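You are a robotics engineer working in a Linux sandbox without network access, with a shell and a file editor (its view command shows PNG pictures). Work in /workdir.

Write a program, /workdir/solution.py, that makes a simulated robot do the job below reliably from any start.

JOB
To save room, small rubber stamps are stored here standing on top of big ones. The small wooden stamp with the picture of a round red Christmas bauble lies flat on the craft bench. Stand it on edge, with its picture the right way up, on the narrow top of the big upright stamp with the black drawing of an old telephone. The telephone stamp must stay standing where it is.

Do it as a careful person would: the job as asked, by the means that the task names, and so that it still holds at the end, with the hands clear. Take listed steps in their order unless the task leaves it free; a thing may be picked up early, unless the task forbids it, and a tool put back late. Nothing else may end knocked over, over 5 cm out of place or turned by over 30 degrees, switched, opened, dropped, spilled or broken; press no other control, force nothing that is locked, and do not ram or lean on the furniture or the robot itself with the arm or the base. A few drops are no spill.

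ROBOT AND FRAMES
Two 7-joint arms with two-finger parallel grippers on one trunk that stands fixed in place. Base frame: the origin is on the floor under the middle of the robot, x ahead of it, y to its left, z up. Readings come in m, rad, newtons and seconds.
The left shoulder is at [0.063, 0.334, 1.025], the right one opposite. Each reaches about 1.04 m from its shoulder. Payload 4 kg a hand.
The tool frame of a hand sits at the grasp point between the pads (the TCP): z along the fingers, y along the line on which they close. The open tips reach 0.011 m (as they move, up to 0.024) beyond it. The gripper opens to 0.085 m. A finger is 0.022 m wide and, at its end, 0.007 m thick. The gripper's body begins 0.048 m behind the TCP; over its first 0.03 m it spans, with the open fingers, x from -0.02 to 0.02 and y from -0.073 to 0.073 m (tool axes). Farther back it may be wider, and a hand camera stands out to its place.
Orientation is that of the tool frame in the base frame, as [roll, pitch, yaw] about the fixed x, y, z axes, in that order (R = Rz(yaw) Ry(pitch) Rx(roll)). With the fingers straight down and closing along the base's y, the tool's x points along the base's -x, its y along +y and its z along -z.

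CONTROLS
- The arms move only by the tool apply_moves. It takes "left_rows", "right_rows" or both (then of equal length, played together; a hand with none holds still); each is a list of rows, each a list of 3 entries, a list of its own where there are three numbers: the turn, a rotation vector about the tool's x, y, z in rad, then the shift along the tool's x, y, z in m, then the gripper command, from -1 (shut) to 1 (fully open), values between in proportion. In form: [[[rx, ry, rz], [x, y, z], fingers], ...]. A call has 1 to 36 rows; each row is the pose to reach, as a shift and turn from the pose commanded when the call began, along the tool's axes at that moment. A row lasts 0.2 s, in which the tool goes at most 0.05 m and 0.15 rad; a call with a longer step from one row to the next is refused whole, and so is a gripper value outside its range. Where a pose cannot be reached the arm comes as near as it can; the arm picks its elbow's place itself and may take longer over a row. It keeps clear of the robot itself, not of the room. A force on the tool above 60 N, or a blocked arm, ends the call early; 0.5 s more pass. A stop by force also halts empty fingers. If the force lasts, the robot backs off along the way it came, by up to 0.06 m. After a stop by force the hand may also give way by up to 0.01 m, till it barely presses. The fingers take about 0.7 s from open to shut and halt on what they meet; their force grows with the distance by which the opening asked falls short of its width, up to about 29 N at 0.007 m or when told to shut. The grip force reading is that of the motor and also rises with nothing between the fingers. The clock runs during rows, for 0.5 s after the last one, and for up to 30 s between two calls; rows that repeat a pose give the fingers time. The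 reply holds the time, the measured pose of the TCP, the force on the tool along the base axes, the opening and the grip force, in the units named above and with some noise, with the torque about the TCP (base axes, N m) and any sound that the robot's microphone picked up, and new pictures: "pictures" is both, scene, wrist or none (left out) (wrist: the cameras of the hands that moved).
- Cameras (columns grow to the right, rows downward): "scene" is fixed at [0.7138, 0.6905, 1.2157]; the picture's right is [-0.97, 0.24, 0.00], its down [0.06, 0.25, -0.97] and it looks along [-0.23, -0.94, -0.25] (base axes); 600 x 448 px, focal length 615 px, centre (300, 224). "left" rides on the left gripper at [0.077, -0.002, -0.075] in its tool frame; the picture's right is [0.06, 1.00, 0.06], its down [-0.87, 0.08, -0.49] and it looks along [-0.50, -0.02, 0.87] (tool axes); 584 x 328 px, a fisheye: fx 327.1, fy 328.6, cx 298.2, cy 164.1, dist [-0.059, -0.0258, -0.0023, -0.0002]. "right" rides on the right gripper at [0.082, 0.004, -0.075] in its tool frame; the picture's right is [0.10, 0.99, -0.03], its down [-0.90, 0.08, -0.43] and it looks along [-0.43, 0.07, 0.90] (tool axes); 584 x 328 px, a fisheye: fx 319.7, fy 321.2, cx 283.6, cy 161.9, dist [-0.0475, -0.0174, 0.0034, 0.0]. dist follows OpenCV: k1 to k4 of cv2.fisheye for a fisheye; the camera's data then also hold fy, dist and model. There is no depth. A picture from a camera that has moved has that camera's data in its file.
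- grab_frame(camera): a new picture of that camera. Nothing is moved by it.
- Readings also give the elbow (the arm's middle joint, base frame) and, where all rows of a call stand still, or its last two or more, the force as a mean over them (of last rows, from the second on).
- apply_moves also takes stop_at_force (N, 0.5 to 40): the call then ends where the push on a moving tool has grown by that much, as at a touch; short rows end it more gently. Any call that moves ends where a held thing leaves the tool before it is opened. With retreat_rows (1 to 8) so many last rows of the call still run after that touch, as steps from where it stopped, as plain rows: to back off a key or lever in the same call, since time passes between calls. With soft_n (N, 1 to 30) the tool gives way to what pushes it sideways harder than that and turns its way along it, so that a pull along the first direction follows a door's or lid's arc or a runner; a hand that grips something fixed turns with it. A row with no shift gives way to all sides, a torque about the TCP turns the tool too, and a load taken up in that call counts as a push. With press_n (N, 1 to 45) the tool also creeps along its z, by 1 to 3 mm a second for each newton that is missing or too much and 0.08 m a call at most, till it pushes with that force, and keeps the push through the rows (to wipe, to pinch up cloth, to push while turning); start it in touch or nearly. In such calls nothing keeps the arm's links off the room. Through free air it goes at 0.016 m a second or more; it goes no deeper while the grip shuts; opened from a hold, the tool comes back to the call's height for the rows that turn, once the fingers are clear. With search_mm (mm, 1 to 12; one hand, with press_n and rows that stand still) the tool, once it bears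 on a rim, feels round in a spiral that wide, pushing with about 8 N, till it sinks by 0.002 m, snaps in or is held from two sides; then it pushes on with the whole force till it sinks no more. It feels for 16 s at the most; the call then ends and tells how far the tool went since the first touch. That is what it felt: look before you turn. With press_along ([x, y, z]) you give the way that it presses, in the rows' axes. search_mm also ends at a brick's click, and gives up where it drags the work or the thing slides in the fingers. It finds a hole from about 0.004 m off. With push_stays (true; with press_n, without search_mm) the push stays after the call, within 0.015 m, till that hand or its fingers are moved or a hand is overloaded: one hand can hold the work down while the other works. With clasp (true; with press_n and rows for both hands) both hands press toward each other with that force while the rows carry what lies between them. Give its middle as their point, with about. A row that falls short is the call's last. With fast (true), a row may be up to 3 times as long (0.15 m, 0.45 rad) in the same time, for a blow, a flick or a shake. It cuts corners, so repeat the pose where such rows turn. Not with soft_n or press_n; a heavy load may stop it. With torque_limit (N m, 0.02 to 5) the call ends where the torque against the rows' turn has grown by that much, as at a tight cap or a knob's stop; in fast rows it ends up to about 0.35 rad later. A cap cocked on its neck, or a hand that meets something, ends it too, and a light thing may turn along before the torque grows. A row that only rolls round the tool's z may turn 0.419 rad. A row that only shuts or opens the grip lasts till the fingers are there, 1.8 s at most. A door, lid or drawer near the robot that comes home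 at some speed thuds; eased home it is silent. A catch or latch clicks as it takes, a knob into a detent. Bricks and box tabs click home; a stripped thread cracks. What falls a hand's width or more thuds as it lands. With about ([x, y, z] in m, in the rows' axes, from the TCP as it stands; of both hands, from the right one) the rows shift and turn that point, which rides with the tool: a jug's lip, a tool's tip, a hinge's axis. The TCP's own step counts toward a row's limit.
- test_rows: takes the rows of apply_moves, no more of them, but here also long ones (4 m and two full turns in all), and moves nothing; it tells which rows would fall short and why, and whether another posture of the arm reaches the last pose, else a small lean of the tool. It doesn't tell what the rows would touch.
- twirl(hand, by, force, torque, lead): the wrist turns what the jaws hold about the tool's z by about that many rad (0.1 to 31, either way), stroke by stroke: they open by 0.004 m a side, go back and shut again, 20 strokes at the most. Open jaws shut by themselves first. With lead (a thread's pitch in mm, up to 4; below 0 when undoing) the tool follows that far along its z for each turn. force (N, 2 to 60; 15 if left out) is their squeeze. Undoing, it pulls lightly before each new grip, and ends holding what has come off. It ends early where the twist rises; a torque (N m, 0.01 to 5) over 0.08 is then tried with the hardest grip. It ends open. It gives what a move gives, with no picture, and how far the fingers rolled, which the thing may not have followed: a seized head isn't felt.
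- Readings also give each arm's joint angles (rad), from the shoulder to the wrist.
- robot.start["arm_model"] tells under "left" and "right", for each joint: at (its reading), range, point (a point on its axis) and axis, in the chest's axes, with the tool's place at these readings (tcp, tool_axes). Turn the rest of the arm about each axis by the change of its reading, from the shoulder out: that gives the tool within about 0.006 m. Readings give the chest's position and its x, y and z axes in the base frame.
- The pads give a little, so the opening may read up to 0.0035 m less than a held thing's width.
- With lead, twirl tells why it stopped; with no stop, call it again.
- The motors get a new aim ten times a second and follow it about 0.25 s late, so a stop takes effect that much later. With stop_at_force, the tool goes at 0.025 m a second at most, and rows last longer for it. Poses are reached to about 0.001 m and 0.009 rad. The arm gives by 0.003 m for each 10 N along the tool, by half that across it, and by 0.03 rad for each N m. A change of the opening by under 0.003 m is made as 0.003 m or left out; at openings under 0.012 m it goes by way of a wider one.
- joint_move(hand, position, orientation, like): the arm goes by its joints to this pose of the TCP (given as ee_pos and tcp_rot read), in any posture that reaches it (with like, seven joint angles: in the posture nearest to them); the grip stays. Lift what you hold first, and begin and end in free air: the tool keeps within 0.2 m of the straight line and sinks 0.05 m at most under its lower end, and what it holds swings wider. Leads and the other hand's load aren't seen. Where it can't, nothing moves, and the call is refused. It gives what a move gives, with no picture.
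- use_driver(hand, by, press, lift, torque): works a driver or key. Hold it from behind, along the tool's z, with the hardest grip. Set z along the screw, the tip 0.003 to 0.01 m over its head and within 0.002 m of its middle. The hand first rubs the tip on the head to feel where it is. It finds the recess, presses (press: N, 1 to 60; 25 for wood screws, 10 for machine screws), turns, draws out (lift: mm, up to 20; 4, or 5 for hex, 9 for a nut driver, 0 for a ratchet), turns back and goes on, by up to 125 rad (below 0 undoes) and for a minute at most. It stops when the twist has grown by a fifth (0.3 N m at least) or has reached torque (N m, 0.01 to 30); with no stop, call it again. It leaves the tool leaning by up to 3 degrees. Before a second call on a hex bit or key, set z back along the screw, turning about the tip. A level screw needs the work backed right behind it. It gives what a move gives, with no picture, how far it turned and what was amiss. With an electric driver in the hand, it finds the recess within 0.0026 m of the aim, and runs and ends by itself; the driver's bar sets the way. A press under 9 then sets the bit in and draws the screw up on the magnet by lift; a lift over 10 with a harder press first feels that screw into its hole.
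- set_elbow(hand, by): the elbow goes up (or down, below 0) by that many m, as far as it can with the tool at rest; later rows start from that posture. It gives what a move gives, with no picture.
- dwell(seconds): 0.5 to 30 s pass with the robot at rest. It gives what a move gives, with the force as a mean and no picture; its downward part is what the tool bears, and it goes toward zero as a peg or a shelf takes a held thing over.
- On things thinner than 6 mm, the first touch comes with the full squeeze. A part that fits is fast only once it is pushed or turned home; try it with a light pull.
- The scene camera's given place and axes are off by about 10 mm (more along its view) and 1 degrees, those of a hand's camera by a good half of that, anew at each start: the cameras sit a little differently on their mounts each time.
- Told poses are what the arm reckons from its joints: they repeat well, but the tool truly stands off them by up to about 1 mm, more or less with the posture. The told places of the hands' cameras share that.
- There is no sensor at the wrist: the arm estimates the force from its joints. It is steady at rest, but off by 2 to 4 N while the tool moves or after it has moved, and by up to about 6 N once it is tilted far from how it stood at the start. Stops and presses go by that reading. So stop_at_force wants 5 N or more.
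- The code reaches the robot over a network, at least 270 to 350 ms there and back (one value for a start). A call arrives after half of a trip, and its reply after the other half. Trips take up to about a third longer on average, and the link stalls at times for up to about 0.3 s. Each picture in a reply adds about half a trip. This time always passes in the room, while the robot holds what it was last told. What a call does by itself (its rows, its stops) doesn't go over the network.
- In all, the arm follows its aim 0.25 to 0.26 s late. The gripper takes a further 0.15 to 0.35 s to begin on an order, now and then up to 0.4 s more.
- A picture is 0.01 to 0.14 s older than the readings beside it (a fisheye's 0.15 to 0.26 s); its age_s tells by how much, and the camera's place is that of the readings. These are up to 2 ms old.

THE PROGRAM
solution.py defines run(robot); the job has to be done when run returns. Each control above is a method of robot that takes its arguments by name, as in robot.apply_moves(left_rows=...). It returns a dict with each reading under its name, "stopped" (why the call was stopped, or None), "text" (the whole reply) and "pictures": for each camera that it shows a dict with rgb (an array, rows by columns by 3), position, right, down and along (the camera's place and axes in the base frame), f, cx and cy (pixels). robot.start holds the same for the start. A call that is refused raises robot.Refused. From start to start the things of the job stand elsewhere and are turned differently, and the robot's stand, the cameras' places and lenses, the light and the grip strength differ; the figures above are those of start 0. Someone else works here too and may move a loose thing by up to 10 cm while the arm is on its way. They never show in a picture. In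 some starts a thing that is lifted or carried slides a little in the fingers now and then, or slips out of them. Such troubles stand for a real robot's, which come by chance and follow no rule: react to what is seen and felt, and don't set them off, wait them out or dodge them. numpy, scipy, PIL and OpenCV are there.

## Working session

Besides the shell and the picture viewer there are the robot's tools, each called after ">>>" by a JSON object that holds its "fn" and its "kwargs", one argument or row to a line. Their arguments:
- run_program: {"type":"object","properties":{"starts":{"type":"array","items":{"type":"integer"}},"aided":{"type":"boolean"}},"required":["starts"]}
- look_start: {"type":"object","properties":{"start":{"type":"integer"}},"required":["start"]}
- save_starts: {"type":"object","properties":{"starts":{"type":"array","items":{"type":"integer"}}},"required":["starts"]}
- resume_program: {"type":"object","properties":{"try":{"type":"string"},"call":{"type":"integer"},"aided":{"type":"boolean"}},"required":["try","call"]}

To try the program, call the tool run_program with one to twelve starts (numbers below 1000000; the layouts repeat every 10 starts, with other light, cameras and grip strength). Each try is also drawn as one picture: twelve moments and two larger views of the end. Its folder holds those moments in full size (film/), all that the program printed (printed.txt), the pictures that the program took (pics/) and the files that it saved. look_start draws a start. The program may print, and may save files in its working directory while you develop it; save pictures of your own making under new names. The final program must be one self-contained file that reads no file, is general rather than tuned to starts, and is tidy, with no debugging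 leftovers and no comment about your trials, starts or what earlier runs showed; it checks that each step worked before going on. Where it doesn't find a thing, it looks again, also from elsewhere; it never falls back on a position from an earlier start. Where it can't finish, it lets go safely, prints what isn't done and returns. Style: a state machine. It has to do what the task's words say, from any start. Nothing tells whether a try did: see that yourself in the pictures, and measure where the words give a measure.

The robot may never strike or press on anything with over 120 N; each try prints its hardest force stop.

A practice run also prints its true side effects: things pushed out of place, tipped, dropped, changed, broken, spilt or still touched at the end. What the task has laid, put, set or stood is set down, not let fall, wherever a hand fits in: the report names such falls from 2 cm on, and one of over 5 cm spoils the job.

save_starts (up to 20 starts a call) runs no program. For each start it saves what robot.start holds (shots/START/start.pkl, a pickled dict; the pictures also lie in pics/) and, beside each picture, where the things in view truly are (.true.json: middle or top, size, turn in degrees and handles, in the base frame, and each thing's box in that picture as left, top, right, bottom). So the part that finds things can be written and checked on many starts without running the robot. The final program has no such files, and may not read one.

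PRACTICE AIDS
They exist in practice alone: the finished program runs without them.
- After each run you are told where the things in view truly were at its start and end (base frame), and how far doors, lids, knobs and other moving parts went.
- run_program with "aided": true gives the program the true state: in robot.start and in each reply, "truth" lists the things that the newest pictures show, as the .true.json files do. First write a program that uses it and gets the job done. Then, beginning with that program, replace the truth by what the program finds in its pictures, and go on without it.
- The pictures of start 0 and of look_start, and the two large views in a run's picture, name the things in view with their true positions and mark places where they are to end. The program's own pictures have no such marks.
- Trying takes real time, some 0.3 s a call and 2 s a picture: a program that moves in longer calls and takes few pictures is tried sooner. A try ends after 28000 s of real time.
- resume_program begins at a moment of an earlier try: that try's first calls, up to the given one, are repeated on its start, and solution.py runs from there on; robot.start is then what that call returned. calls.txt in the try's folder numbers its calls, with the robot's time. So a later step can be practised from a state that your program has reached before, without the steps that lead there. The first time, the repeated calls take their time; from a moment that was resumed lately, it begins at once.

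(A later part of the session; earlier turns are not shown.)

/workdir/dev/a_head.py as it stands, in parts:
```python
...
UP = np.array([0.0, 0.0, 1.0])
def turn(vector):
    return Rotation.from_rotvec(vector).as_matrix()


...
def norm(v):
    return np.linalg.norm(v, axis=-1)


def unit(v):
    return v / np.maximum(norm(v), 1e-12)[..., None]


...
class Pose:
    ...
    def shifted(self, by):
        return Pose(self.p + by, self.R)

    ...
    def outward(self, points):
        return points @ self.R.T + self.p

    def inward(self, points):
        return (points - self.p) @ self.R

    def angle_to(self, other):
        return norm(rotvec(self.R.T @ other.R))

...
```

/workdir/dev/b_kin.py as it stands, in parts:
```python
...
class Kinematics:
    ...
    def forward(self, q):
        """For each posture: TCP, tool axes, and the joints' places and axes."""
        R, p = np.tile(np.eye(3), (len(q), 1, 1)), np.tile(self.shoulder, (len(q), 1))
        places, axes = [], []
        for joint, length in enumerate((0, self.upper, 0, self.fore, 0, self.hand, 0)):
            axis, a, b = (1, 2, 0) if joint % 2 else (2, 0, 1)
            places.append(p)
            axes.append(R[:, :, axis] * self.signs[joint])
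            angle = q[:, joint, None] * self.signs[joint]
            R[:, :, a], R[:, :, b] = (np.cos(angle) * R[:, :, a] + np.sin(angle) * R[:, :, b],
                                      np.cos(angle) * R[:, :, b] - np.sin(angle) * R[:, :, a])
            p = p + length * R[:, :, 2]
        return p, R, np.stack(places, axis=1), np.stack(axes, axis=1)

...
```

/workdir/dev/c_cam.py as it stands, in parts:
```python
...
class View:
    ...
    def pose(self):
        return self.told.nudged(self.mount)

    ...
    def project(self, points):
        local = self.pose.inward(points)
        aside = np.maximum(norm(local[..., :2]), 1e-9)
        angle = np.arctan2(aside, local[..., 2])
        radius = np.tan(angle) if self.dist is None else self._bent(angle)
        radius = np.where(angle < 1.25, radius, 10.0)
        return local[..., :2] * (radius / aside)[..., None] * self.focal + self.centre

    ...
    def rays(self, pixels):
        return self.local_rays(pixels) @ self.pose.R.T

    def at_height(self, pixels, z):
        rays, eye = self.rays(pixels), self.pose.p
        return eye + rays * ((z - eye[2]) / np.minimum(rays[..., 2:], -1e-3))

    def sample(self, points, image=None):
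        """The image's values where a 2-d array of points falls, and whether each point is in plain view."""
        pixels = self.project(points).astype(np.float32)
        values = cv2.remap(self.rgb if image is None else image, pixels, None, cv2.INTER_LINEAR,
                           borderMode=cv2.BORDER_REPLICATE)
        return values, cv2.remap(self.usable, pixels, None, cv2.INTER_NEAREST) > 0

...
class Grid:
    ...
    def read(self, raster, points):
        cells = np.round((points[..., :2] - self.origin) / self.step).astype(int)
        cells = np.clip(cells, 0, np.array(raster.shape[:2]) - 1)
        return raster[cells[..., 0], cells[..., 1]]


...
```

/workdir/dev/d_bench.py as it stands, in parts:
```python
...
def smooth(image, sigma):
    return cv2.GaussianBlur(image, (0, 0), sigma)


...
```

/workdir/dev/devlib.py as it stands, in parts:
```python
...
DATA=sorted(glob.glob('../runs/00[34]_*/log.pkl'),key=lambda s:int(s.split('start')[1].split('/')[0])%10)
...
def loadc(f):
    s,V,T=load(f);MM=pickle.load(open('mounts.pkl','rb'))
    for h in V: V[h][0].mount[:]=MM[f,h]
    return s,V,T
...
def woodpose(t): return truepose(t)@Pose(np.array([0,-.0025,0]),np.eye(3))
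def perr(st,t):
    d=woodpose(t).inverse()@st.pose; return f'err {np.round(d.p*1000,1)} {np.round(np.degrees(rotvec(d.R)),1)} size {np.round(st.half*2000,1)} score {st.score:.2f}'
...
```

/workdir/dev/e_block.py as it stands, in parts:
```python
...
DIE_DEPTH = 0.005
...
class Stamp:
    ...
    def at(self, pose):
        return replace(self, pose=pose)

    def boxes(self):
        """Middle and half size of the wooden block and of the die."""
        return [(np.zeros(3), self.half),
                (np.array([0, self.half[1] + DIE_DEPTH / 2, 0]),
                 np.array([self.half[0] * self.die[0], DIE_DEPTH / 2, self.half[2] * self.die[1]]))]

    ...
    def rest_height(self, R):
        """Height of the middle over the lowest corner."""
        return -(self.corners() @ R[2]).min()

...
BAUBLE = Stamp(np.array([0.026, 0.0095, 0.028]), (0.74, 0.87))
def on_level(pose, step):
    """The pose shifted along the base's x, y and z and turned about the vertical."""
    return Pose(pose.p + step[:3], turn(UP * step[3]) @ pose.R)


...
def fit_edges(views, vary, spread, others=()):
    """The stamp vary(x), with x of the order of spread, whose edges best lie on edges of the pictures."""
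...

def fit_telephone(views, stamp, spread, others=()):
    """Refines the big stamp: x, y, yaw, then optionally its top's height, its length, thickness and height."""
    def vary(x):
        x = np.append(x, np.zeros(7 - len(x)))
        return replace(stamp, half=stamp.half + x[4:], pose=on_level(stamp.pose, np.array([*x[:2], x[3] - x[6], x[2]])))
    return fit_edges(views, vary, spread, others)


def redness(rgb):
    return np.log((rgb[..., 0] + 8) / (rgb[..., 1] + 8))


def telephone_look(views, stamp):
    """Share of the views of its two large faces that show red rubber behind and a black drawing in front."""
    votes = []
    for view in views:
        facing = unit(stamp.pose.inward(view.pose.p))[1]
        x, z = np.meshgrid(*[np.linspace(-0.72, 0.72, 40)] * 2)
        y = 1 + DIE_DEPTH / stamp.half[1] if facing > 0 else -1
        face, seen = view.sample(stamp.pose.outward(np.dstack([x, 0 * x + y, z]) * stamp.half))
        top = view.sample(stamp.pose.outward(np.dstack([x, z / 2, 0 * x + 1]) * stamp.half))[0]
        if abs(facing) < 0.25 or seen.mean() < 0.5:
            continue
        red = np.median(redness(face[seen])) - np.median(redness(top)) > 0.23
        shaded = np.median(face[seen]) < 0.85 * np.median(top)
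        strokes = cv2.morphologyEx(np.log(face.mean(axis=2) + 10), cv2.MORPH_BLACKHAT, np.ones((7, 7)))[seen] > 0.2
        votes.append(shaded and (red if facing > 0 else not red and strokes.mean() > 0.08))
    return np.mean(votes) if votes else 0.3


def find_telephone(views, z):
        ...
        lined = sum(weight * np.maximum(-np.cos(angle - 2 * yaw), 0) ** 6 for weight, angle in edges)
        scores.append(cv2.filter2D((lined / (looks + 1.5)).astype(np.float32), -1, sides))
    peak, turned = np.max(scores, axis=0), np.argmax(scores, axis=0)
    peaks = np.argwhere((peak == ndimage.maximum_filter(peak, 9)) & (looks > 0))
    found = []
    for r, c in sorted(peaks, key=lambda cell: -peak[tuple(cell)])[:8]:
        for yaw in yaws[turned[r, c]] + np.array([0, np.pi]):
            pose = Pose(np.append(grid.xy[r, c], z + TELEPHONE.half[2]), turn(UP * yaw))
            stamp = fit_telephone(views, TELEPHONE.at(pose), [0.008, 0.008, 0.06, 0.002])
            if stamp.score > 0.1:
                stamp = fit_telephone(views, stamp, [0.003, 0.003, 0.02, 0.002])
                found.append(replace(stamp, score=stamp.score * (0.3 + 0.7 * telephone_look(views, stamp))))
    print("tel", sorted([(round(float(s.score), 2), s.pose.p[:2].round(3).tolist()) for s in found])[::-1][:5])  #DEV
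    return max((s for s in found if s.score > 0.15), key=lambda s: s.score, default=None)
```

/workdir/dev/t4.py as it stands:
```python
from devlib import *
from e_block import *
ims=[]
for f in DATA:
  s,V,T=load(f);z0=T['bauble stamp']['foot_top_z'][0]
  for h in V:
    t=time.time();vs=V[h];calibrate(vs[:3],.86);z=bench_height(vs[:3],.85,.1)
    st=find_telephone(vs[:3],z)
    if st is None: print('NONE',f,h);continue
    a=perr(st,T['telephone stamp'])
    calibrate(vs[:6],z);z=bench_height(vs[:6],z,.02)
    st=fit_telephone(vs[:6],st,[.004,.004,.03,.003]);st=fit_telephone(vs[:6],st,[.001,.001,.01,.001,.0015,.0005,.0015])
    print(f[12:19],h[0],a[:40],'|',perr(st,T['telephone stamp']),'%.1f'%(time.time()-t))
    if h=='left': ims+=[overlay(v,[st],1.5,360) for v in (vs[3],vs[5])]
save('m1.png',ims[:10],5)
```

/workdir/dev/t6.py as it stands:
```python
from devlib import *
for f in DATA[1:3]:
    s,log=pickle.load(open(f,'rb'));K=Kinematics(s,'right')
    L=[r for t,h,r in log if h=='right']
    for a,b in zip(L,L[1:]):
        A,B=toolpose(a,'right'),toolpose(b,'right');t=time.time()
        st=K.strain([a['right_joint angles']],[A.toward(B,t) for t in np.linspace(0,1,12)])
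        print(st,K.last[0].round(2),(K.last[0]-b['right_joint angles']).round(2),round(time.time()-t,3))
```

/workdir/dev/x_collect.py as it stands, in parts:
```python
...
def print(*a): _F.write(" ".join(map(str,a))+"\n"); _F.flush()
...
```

```bash
cd /workdir/dev; python3 - <<'EOF'
s=open('b_kin.py').read()
s=s.replace("return p, R, np.stack(places","return p, R @ self.stretched_tool, np.stack(places")
open('b_kin.py','w').write(s)
s=open('e_block.py').read()
s=s.replace("top = view.sample(stamp.pose.outward(np.dstack([x, z / 2, 0 * x + 1]) * stamp.half))[0]","top, top_seen = view.sample(stamp.pose.outward(np.dstack([x, z / 2, 0 * x + 1]) * stamp.half))")
s=s.replace("if abs(facing) < 0.25 or seen.mean() < 0.5:","if abs(facing) < 0.25 or min(seen.mean(), top_seen.mean()) < 0.5:").replace("redness(top))","redness(top[top_seen]))").replace("np.median(top)","np.median(top[top_seen])")
s=s.replace("    return np.mean(votes) if votes else 0.3","    stamp.votes = votes  #DEV\n    return np.mean(votes) if votes else 0.3")
i=s.index('def fit_telephone');j=s.index('def redness')
s=s[:i]+'''def fit_telephone(views, stamp, spread, others=()):
    """Refines the big stamp; spread is the doubt in its x, y, top height, yaw and, if given, scale."""
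    def vary(x):
        growth = stamp.half * (x[4] if len(x) > 4 else 0.0)
        return replace(stamp, half=stamp.half + growth, pose=on_level(stamp.pose, x).shifted(-growth * UP))
    return fit_edges(views, vary, spread, others)


'''+s[j:]
s=s.replace("[0.008, 0.008, 0.06, 0.002]","[0.008, 0.008, 0.003, 0.06]").replace("[0.003, 0.003, 0.02, 0.002]","[0.003, 0.003, 0.002, 0.02, 0.02]")
open('e_block.py','w').write(s)
s=open('t4.py').read()
s=s.replace("[.004,.004,.03,.003]","[.004,.004,.003,.03,.02]").replace("[.001,.001,.01,.001,.0015,.0005,.0015]","[.001,.001,.001,.01,.01]").replace("a=perr(st,T['telephone stamp'])","telephone_look(vs[:3],st);a=str([int(x) for x in st.votes])")
open('t4.py','w').write(s)
EOF
python3 t6.py; python3 t4.py | grep -v ^bench | paste - - | sed -E 's/, \[[-0-9., ]+\]//g; s/err \[[^|]*\|//'
```

```text
[0.] [ 0.09  0.74 -0.9   0.73  0.71  1.42 -0.31] [-0.02 -0.02 -0.02  0.02 -0.    0.01 -0.01] 0.011
[0.] [-0.6   0.93 -1.45  1.5   0.6   0.59  0.4 ] [-0.03 -0.04 -0.    0.03 -0.05 -0.01  0.02] 0.009
[0.] [-0.41  1.15 -1.4   1.51  0.74  0.43  0.47] [-0.03 -0.02 -0.02  0.03  0.01  0.01 -0.03] 0.009
[0.] [ 0.28  0.68 -0.66  1.26  0.65  0.75 -0.43] [-0.   -0.02  0.01  0.02 -0.02 -0.    0.  ] 0.009
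[0.] [ 1.1   0.71  0.12  1.52  1.36  0.78 -1.99] [-0.31 -0.07 -0.55 -0.01  0.42  0.28 -0.22] 0.009
[0.1711] [ 0.48  0.98  1.37  1.9   1.22 -1.81 -0.99] [ 0.    0.12  0.09 -0.03 -0.09 -0.12 -0.04] 0.009
[0.055] [ 1.05  0.96  1.63  1.72  1.67 -1.19 -2.11] [-0.03  0.01 -0.05 -0.03 -0.02  0.03 -0.  ] 0.009
[inf] [ 1.5   1.45  1.89  1.89  1.72 -0.79 -3.06] [-0.02 -0.02 -0.07 -0.03  0.    0.07 -0.01] 0.009
[0.] [ 0.09  0.74 -0.9   0.73  0.71  1.43 -0.3 ] [-0.02 -0.02 -0.01  0.02 -0.01  0.   -0.  ] 0.009
[0.] [-0.6   0.93 -1.45  1.5   0.6   0.59  0.4 ] [-0.03 -0.04 -0.    0.03 -0.05 -0.    0.02] 0.009
[0.] [-0.37  1.19 -1.4   1.37  0.73  0.49  0.51] [-0.03 -0.02 -0.02  0.03  0.01  0.01 -0.03] 0.009
[0.] [ 0.26  0.78 -0.7   1.05  0.69  0.88 -0.38] [-0.01 -0.02  0.    0.02 -0.01 -0.   -0.  ] 0.009
[0.] [ 0.96  0.78  0.03  1.36  1.33  0.82 -1.88] [-0.28 -0.04 -0.52 -0.01  0.42  0.25 -0.19] 0.009
[0.] [ 1.06  0.77  0.75  1.63  0.95  0.46 -1.84] [-0.02  0.02 -0.02 -0.02  0.01  0.01 -0.02] 0.009
[0.] [-0.06  0.59 -0.41  1.42  0.45  0.59 -0.34] [ 0.11 -0.05  0.2   0.02 -0.21 -0.05  0.14] 0.009
[0.] [-0.94  1.13 -1.42  1.62  0.72  0.4   0.47] [-0.03 -0.03 -0.02  0.03 -0.01  0.   -0.01] 0.009
tel [(0.46), (0.14), (0.12), (0.1), (0.06)]	start0/ l [1] | err [-0.3 -0.6 -0.1] [ 0.   0.  -0.3] size [125.8  18.8  85.2] score 0.48 5.3
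tel [(0.54), (0.54), (0.08), (0.08), (0.07)]	start0/ r [1, 1] | err [-1.  -0.3 -0.3] [ 0.   0.  -0.4] size [125.3  18.7  84.8] score 0.50 5.5
tel [(0.28), (0.21), (0.2), (0.15), (0.06)]	start1/ l [] | err [-0.4 -1.1  1.2] [0.  0.  0.4] size [126.2  18.9  85.5] score 0.53 5.6
tel [(0.53), (0.53), (0.09), (0.09), (0.06)]	start1/ r [1, 1] | err [ 0.3 -0.4  0.1] [0.  0.  0.3] size [125.4  18.8  84.9] score 0.51 5.6
tel [(0.54), (0.23), (0.22), (0.22), (0.17)]	start2/ l [1] | err [ 0.5  0.8 -0.5] [0.  0.  0.3] size [125.4  18.8  84.9] score 0.51 5.4
tel [(0.43), (0.43), (0.11), (0.11), (0.06)]	start2/ r [1, 1, 1] | err [ 0.5  0.4 -0.9] [ 0.  0. -0.] size [125.5  18.8  85. ] score 0.49 5.5
tel [(0.29), (0.2), (0.08), (0.06), (0.04)]	start3/ l [] | err [ 0.4 -0.4 -1.5] [ 0.   0.  -0.5] size [125.9  18.8  85.3] score 0.52 5.6
tel [(0.53), (0.52), (0.09), (0.09), (0.09)]	start3/ r [1, 1] | err [ 1.2 -1.2 -0.4] [ 0.   0.  -0.2] size [125.2  18.7  84.8] score 0.50 5.8
tel [(0.29), (0.2), (0.1), (0.1), (0.06)]	start4/ l [] | err [ 0.8  1.2 -0.9] [0.  0.  0.4] size [125.6  18.8  85. ] score 0.48 5.7
tel [(0.52), (0.52), (0.15), (0.15), (0.07)]	start4/ r [1, 1] | err [-0.7 -0.1 -1.5] [0.  0.  0.2] size [126.5  18.9  85.7] score 0.46 5.8
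tel [(0.27), (0.09), (0.08), (0.06), (0.06)]	start5/ l [] | err [-0.4 -0.9 -1. ] [0.  0.  0.1] size [126.   18.8  85.3] score 0.50 5.7
tel [(0.49), (0.49), (0.15), (0.08), (0.07)]	start5/ r [1, 1] | err [-0.4 -0.7 -0.4] [ 0.  0. -0.] size [125.6  18.8  85.1] score 0.46 5.9
tel [(0.24), (0.24), (0.18), (0.14), (0.08)]	start6/ l [] | err [-0.6 -0.3  0.7] [0.  0.  0.3] size [125.8  18.8  85.2] score 0.46 5.7
tel [(0.28), (0.28), (0.18), (0.18), (0.07)]	start6/ r [] | err [-0.4 -0.6 -0.3] [0.  0.  0.5] size [126.1  18.9  85.4] score 0.50 5.3
tel [(0.48), (0.47), (0.11), (0.11), (0.09)]	start7/ l [1] | err [ 1.1 -0.7 -0.4] [0.  0.  0.2] size [126.6  18.9  85.7] score 0.42 5.3
tel [(0.26), (0.19), (0.18), (0.1), (0.04)]	start7/ r [] | err [-0.  -0.5 -1.8] [ 0.  0. -0.] size [126.   18.9  85.3] score 0.49 5.4
tel [(0.48), (0.46), (0.44), (0.1), (0.09)]	start18 l [1] | err [ 0.8  1.5 -0.4] [ 0.  0. -0.] size [126.3  18.9  85.5] score 0.47 5.9
tel [(0.29), (0.29), (0.28), (0.25), (0.19)]	start18 r [] | err [-1.4  0.  -1.7] [ 0.   0.  -0.2] size [126.1  18.9  85.4] score 0.53 6.1
tel [(0.5), (0.49), (0.16), (0.12), (0.12)]	start9/ l [1, 1] | err [ 0.1  0.4 -1.8] [0.  0.  0.2] size [126.1  18.9  85.4] score 0.48 5.5
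tel [(0.58), (0.58), (0.12), (0.12), (0.05)]	start9/ r [1] | err [-1.4 -0.2 -0.1] [0.  0.  0.2] size [125.3  18.7  84.8] score 0.42 5.8
```

```bash
cd /workdir/dev; cat > f_picture.py <<'EOF'
from e_block import *  #DEV


# ---------------------------------------------------------------------------------------------
# The bauble picture, printed on the front and repeated in rubber on the back
# ---------------------------------------------------------------------------------------------

TEXEL = 0.0005
FACE_X, FACE_Z = np.meshgrid(np.arange(-52, 53) * TEXEL, np.arange(-56, 57) * TEXEL)


def draw_face(rubber):
    """One large face of the small stamp; measures in mm from its middle."""
    x, z = np.meshgrid((np.arange(420) - 209.5) / 8, (np.arange(452) - 225.5) / 8)
    ball = np.hypot(x, z + 4.0) - 16.3
    cap = np.maximum(np.abs(x) - 3.4, np.abs(z - 13.7) - 2.0)
    lines = (np.abs(ball) < 0.45) & (cap > 0) | (np.abs(cap) < 0.35) | (np.abs(np.hypot(x, z - 18.9) - 2.9) < 0.35)
    for level in (-3.1, -12.3):
        lines |= (np.abs(z - level - 3.1 * (1 - np.cos(x / 9.8))) < 0.35) & (ball < 0)
    face = np.full(x.shape + (3,), (205, 190, 170), np.float32)
    if rubber:
        die = 1000 * BAUBLE.boxes()[1][1]
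        face[(np.abs(x) < die[0]) & (np.abs(z) < die[2])] = (150, 85, 70)
        face[lines] = (75, 50, 45)
    else:
        face[ball < 0] = (190, 75, 65)
        face[cap < 0] = (215, 180, 70)
        for star_x, star_z in ((-9.3, -6.0), (0.0, -7.1), (9.3, -6.0)):
            face[np.hypot(x - star_x, z - star_z) < 1.5] = (225, 215, 210)
        face[lines] = (45, 40, 40)
    return cv2.resize(face, FACE_X.shape[::-1], interpolation=cv2.INTER_AREA)


FACES = {False: draw_face(False), True: draw_face(True)}


def face_points(stamp, rubber):
    scale = stamp.half[0] / BAUBLE.half[0]
    y = stamp.half[1] + DIE_DEPTH if rubber else -stamp.half[1]
    return np.dstack([FACE_X * scale, np.full_like(FACE_X, y), FACE_Z * scale])


def face_masks(rubber):
    """The parts of a face on which colour and on which fine lines are compared."""
    half, rims = (BAUBLE.boxes()[1][1], (-0.003, 0.0015)) if rubber else (BAUBLE.half, (0.003, 0.003))
    return [(np.abs(FACE_X) < half[0] - rim) & (np.abs(FACE_Z) < half[2] - rim) for rim in rims]


def standardised(values, mask):
    """Zero mean and unit length over the mask, along the last axis."""
    mean = (values * mask).sum(axis=-1, keepdims=True) / np.maximum(mask.sum(axis=-1, keepdims=True), 1)
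    return unit((values - mean) * mask)


def face_features(rgb, masks, blur):
    """Colour and fine lines of a face, both free of the light's strength and of soft shadows."""
    def spread_out(values, mask, sigma):
        return smooth(values * mask, sigma) / np.maximum(smooth(mask.astype(np.float32), sigma), 1e-3)

    grey = np.log(rgb @ np.float32([0.5, 0.4, 0.1]) + 10)
    layers = (spread_out(redness(rgb), masks[0], blur + 0.7),
              spread_out(grey, masks[1], blur) - spread_out(grey, masks[1], 3 + 2 * blur))
    return np.array([standardised(layer.ravel(), mask.ravel()) for layer, mask in zip(layers, masks)])


def facing(stamp, eyes):
    """For eyes in the stamp's frame: whether they see the rubber side, and the sine of their angle over it."""
    rubber = eyes[..., 1] > 0
    return rubber, (np.abs(eyes[..., 1]) - stamp.half[1] - DIE_DEPTH * rubber) / norm(eyes)


def expected_face(view, stamp, blur):
    """How the face turned to the view should look in it: (rubber, masks, features, weight), or None."""
    rubber, steepness = facing(stamp, stamp.pose.inward(view.pose.p))
    points = stamp.pose.outward(face_points(stamp, rubber))
    seen = view.sample(points)[1]
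    masks = [mask & seen for mask in face_masks(rubber)]
    if steepness < 0.08 or masks[1].sum() < 0.35 * face_masks(rubber)[1].sum():
        return None
    pixels = view.project(points[56:58, 52:54])
    stretch = np.array([pixels[0, 1] - pixels[0, 0], pixels[1, 0] - pixels[0, 0]])
    kernel = np.exp(-0.5 * (norm(np.dstack(np.meshgrid(*[np.arange(-12, 13)] * 2)) @ stretch) / 0.85) ** 2)
    face = cv2.filter2D(FACES[rubber], -1, kernel / kernel.sum())
    weight = 0.4 * np.sqrt(min(abs(np.linalg.det(stretch)), 1.0) * masks[0].sum())
    return rubber, masks, face_features(face, masks, blur), weight


def fit_picture(views, vary, spread, blurs=(3.0, 1.0)):
    """The stamp vary(x), with x of the order of spread, whose picture best matches the views."""
    spread = np.array(spread)
    x, score = np.zeros(len(spread)), 0.0
    for blur in blurs:
        expected = [(view, expected_face(view, vary(x * spread), blur)) for view in views]
        expected = [(view, *entry) for view, entry in expected if entry]
        if not expected:
            return replace(vary(x * spread), score=0.0)

        def differences(step):
            stamp = vary(step * spread)
            return np.array([weight * (face_features(view.sample(stamp.pose.outward(face_points(stamp, rubber)))[0],
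                                                     masks, blur) - features)
                             for view, rubber, masks, features, weight in expected])

        probes = np.eye(len(x)) * 0.1
        slopes = np.array([(differences(x + probe) - differences(x - probe)).ravel() / 0.2 for probe in probes])
        for _ in range(7):
            x = x - np.linalg.solve(slopes @ slopes.T + np.eye(len(x)), slopes @ differences(x).ravel() + x)
        match = 1 - 0.5 * np.sum(differences(x) ** 2, axis=(0, 2)) / sum(entry[-1] ** 2 for entry in expected)
        score = match.min()
    return replace(vary(x * spread), score=score)


def likeliest(view, stamp, p, R, count):
    """Of many poses (p, R), those whose coarse look best matches the view, as (score, pose)."""
    rubber, steepness = facing(stamp, np.einsum("ni,nij->nj", view.pose.p - p, R))
    colours, ranked = smooth(view.rgb, 1.0), []
    for side in (False, True):
        chosen = np.flatnonzero((rubber == side) & (steepness > 0.1))
        if len(chosen):
            masks = [mask[::4, ::4].ravel() for mask in face_masks(side)]
            face = smooth(FACES[side], 2.5)[::4, ::4].reshape(-1, 3)
            points = face_points(stamp, side)[::4, ::4].reshape(-1, 3)
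            rgb, seen = view.sample(p[chosen, None] + points @ R[chosen].transpose(0, 2, 1), colours)
            scores = sum(np.sum(standardised(layer(rgb), mask & seen) * standardised(layer(face), mask & seen), axis=1)
                         for layer, mask in zip((redness, lambda c: np.log(c[..., 0] + 10)), masks)) / 2
            ranked += [(score, Pose(p[i], R[i])) for score, i in zip(scores * (seen.mean(axis=1) > 0.4), chosen)]
    distinct = []
    for score, pose in sorted(ranked, key=lambda entry: -entry[0])[:60]:
        if len(distinct) < count and all(pose.angle_to(other) > 0.35 for _, other in distinct):
            distinct.append((score, pose))
    return distinct


RESTS = turn(np.pi / 2 * np.array([(-1, 0, 0), (0, 0, 0), (0, 1, 0), (0, -1, 0), (0, 2, 0), (1, 0, 0)]))
GOOD_MATCH = 0.75


def resting_turns(count):
    """Picture up, upright, on either side, upside down and picture down, each at count yaws."""
    return (turn(np.outer(np.arange(count) * 2 * np.pi / count, UP))[None] @ RESTS[:, None]).reshape(-1, 3, 3)


def fit_resting(views, stamp, sized=False):
    """Refines a stamp that rests on something level, and its size too if asked."""
    def vary(x):
        return replace(stamp, half=stamp.half * (1 + x[4] if sized else 1), pose=on_level(stamp.pose, x))
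    return fit_picture(views, vary, [0.004, 0.004, 0.003, 0.15, 0.03][:4 + sized])


def find_bauble(view, stamp, z):
    """The small stamp resting on any of its faces at height z, or None."""
    red = smooth(redness(view.rgb), 1.0)
    red = ((red > np.median(red[view.usable > 0]) + 0.22) & (view.usable > 0)).astype(np.uint8)
    _, _, stats, middles = cv2.connectedComponentsWithStats(cv2.morphologyEx(red, cv2.MORPH_CLOSE, np.ones((3, 3))))
    R = resting_turns(36)
    heights = np.array([z + stamp.rest_height(one) for one in R])
    guesses = []
    for middle in middles[1:][stats[1:, cv2.CC_STAT_AREA] > 60]:
        anchors = np.array([(0, -stamp.half[1], -0.004), (0, stamp.half[1] + DIE_DEPTH, 0)])
        offsets = np.einsum("nij,nj->ni", R, anchors[(R[:, :, 1] @ view.rays(middle) < 0).astype(int)])
        p = view.at_height(middle, (heights + offsets[:, 2])[:, None]) - offsets
        guesses += likeliest(view, stamp, p, R, 5)
    guesses = sorted(guesses, key=lambda entry: -entry[0])[:10]
    best = replace(stamp, score=0.0)
    for score, pose in guesses:
        if score > 0.45 and best.score < 0.93:
            found = fit_resting([view], stamp.at(pose))
            LOG.append((round(score, 2), round(float(found.score), 2), found.pose))  #DEV
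            best = max(best, found, key=lambda one: one.score)
    return best if best.score > GOOD_MATCH else None
LOG = []  #DEV
EOF
cat > t7.py <<'EOF'
from devlib import *
from f_picture import *
for f in DATA:
  s,V,T=loadc(f);z0=T['bauble stamp']['foot_top_z'][0];TP=woodpose(T['bauble stamp']);o=[];t=time.time()
  for h in V:
    for v in V[h]:
        LOG.clear();st=find_bauble(v,BAUBLE,z0)
        vis=v.sample(TP.outward(face_points(BAUBLE,False)))[1].mean()
        ok=lambda P:norm(P.p-TP.p)<.006 and P.angle_to(TP)<.1
        good=max([l[1] for l in LOG if ok(l[2])],default=0);bad=max([l[1] for l in LOG if not ok(l[2])],default=0)
        if vis>.3 or bad>.6:o.append(f'{good:.2f}/{bad:.2f}'+('' if vis>.9 else f'(v{vis:.1f})'))
  st=fit_resting(V['right'][:6],st,True)
  print(f[12:19],*o,'%.1fs'%(time.time()-t));print('      ',perr(st,T['bauble stamp']))
EOF
python3 t7.py
```

```text
start0/ 0.93/0.00 0.96/0.00 0.00/0.95 0.94/0.00 0.97/0.00 0.97/0.00 0.97/0.00 0.95/0.00 0.97/0.00 0.98/0.00 0.97/0.00 0.97/0.00 0.98/0.00 0.98/0.00 2.5s
       err [-0.6  1.8  0.5] [ 0.  -0.9  0. ] size [51.5 18.8 55.4] score 0.71
start1/ 0.92/0.62 0.95/0.00 0.94/0.00 0.00/0.94 0.94/0.00 0.94/0.00 0.97/0.00 0.95/0.00 0.93/0.00 0.98/0.00 0.96/0.00 0.98/0.00 2.2s
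       err [0.  0.1 0.2] [ 0.  -0.2  0. ] size [51.2 18.7 55.2] score 0.94
start2/ 0.93/0.58 0.89/0.59 0.89/0.59 0.91/0.58 0.00/0.95 0.00/0.97 0.00/0.00(v0.5) 0.93/0.61 0.96/0.00 0.97/0.00 0.97/0.00 3.0s
       err [-0.7  0.5  0.4] [ 0.  -0.4  0. ] size [50.9 18.6 54.8] score 0.93
start3/ 0.94/0.00 0.96/0.00 0.00/0.94 0.93/0.00 0.95/0.00 0.95/0.00 0.96/0.00 0.97/0.00 0.00/0.40(v0.6) 0.00/0.97 0.00/0.95 0.97/0.00 0.97/0.00 0.97/0.00 2.8s
       err [0.3 1.  0.3] [ 0.  -0.1  0. ] size [51.1 18.7 55. ] score 0.88
start4/ 0.93/0.00 0.00/0.97 0.00/0.95 0.00/0.00(v0.4) 0.00/0.94 0.00/0.94 0.94/0.00 0.95/0.00 0.93/0.59 0.94/0.00 0.96/0.00 0.97/0.00 0.97/0.00 2.0s
       err [-0.   1.3  0.7] [ 0.  -0.5  0. ] size [51.2 18.7 55.1] score 0.84
start5/ 0.93/0.62 0.00/0.95 0.00/0.90 0.91/0.64 0.00/0.95 0.00/0.96 0.92/0.56 0.94/0.00 0.90/0.88 0.91/0.57 0.97/0.00 0.94/0.00 0.97/0.00 3.9s
       err [-0.5  1.9  0.6] [ 0.   0.1 -0. ] size [51.7 18.9 55.7] score 0.75
start6/ 0.96/0.00 0.94/0.00 0.92/0.65 0.00/0.96 0.00/0.95 0.95/0.00 0.95/0.00(v0.9) 0.89/0.59 0.92/0.62 0.97/0.00 0.97/0.00 0.97/0.00 3.1s
       err [-0.4  0.6 -0.4] [ 0.  -1.2  0. ] size [51.3 18.7 55.3] score 0.81
start7/ 0.93/0.00 0.97/0.00 0.96/0.00 0.94/0.00 0.97/0.00 0.97/0.00 0.00/0.95 0.00/0.97 0.00/0.97 0.00/0.97(v0.8) 0.00/0.97 0.97/0.00 0.97/0.00 0.98/0.00 2.4s
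       err [0.1 2.2 0.3] [ 0.  -0.2  0. ] size [51.2 18.7 55.2] score 0.86
start18 0.89/0.62 0.96/0.00 0.90/0.57 0.00/0.91 0.96/0.00 0.97/0.00 0.93/0.00 0.94/0.00 0.95/0.00 0.00/0.90 0.96/0.00 0.96/0.00 0.97/0.00 4.2s
       err [ 2.3 -0.4 -0.2] [ 0.  -0.8  0. ] size [51.1 18.7 55. ] score 0.88
start9/ 0.95/0.00 0.91/0.61 0.92/0.61 0.96/0.00 0.97/0.00 0.95/0.00 0.96/0.00 0.95/0.00 0.95/0.00 0.97/0.00 0.97/0.00 0.98/0.00 2.5s
       err [-0.7  2.9  0.5] [ 0.  -1.1  0. ] size [51.6 18.9 55.6] score 0.53
```

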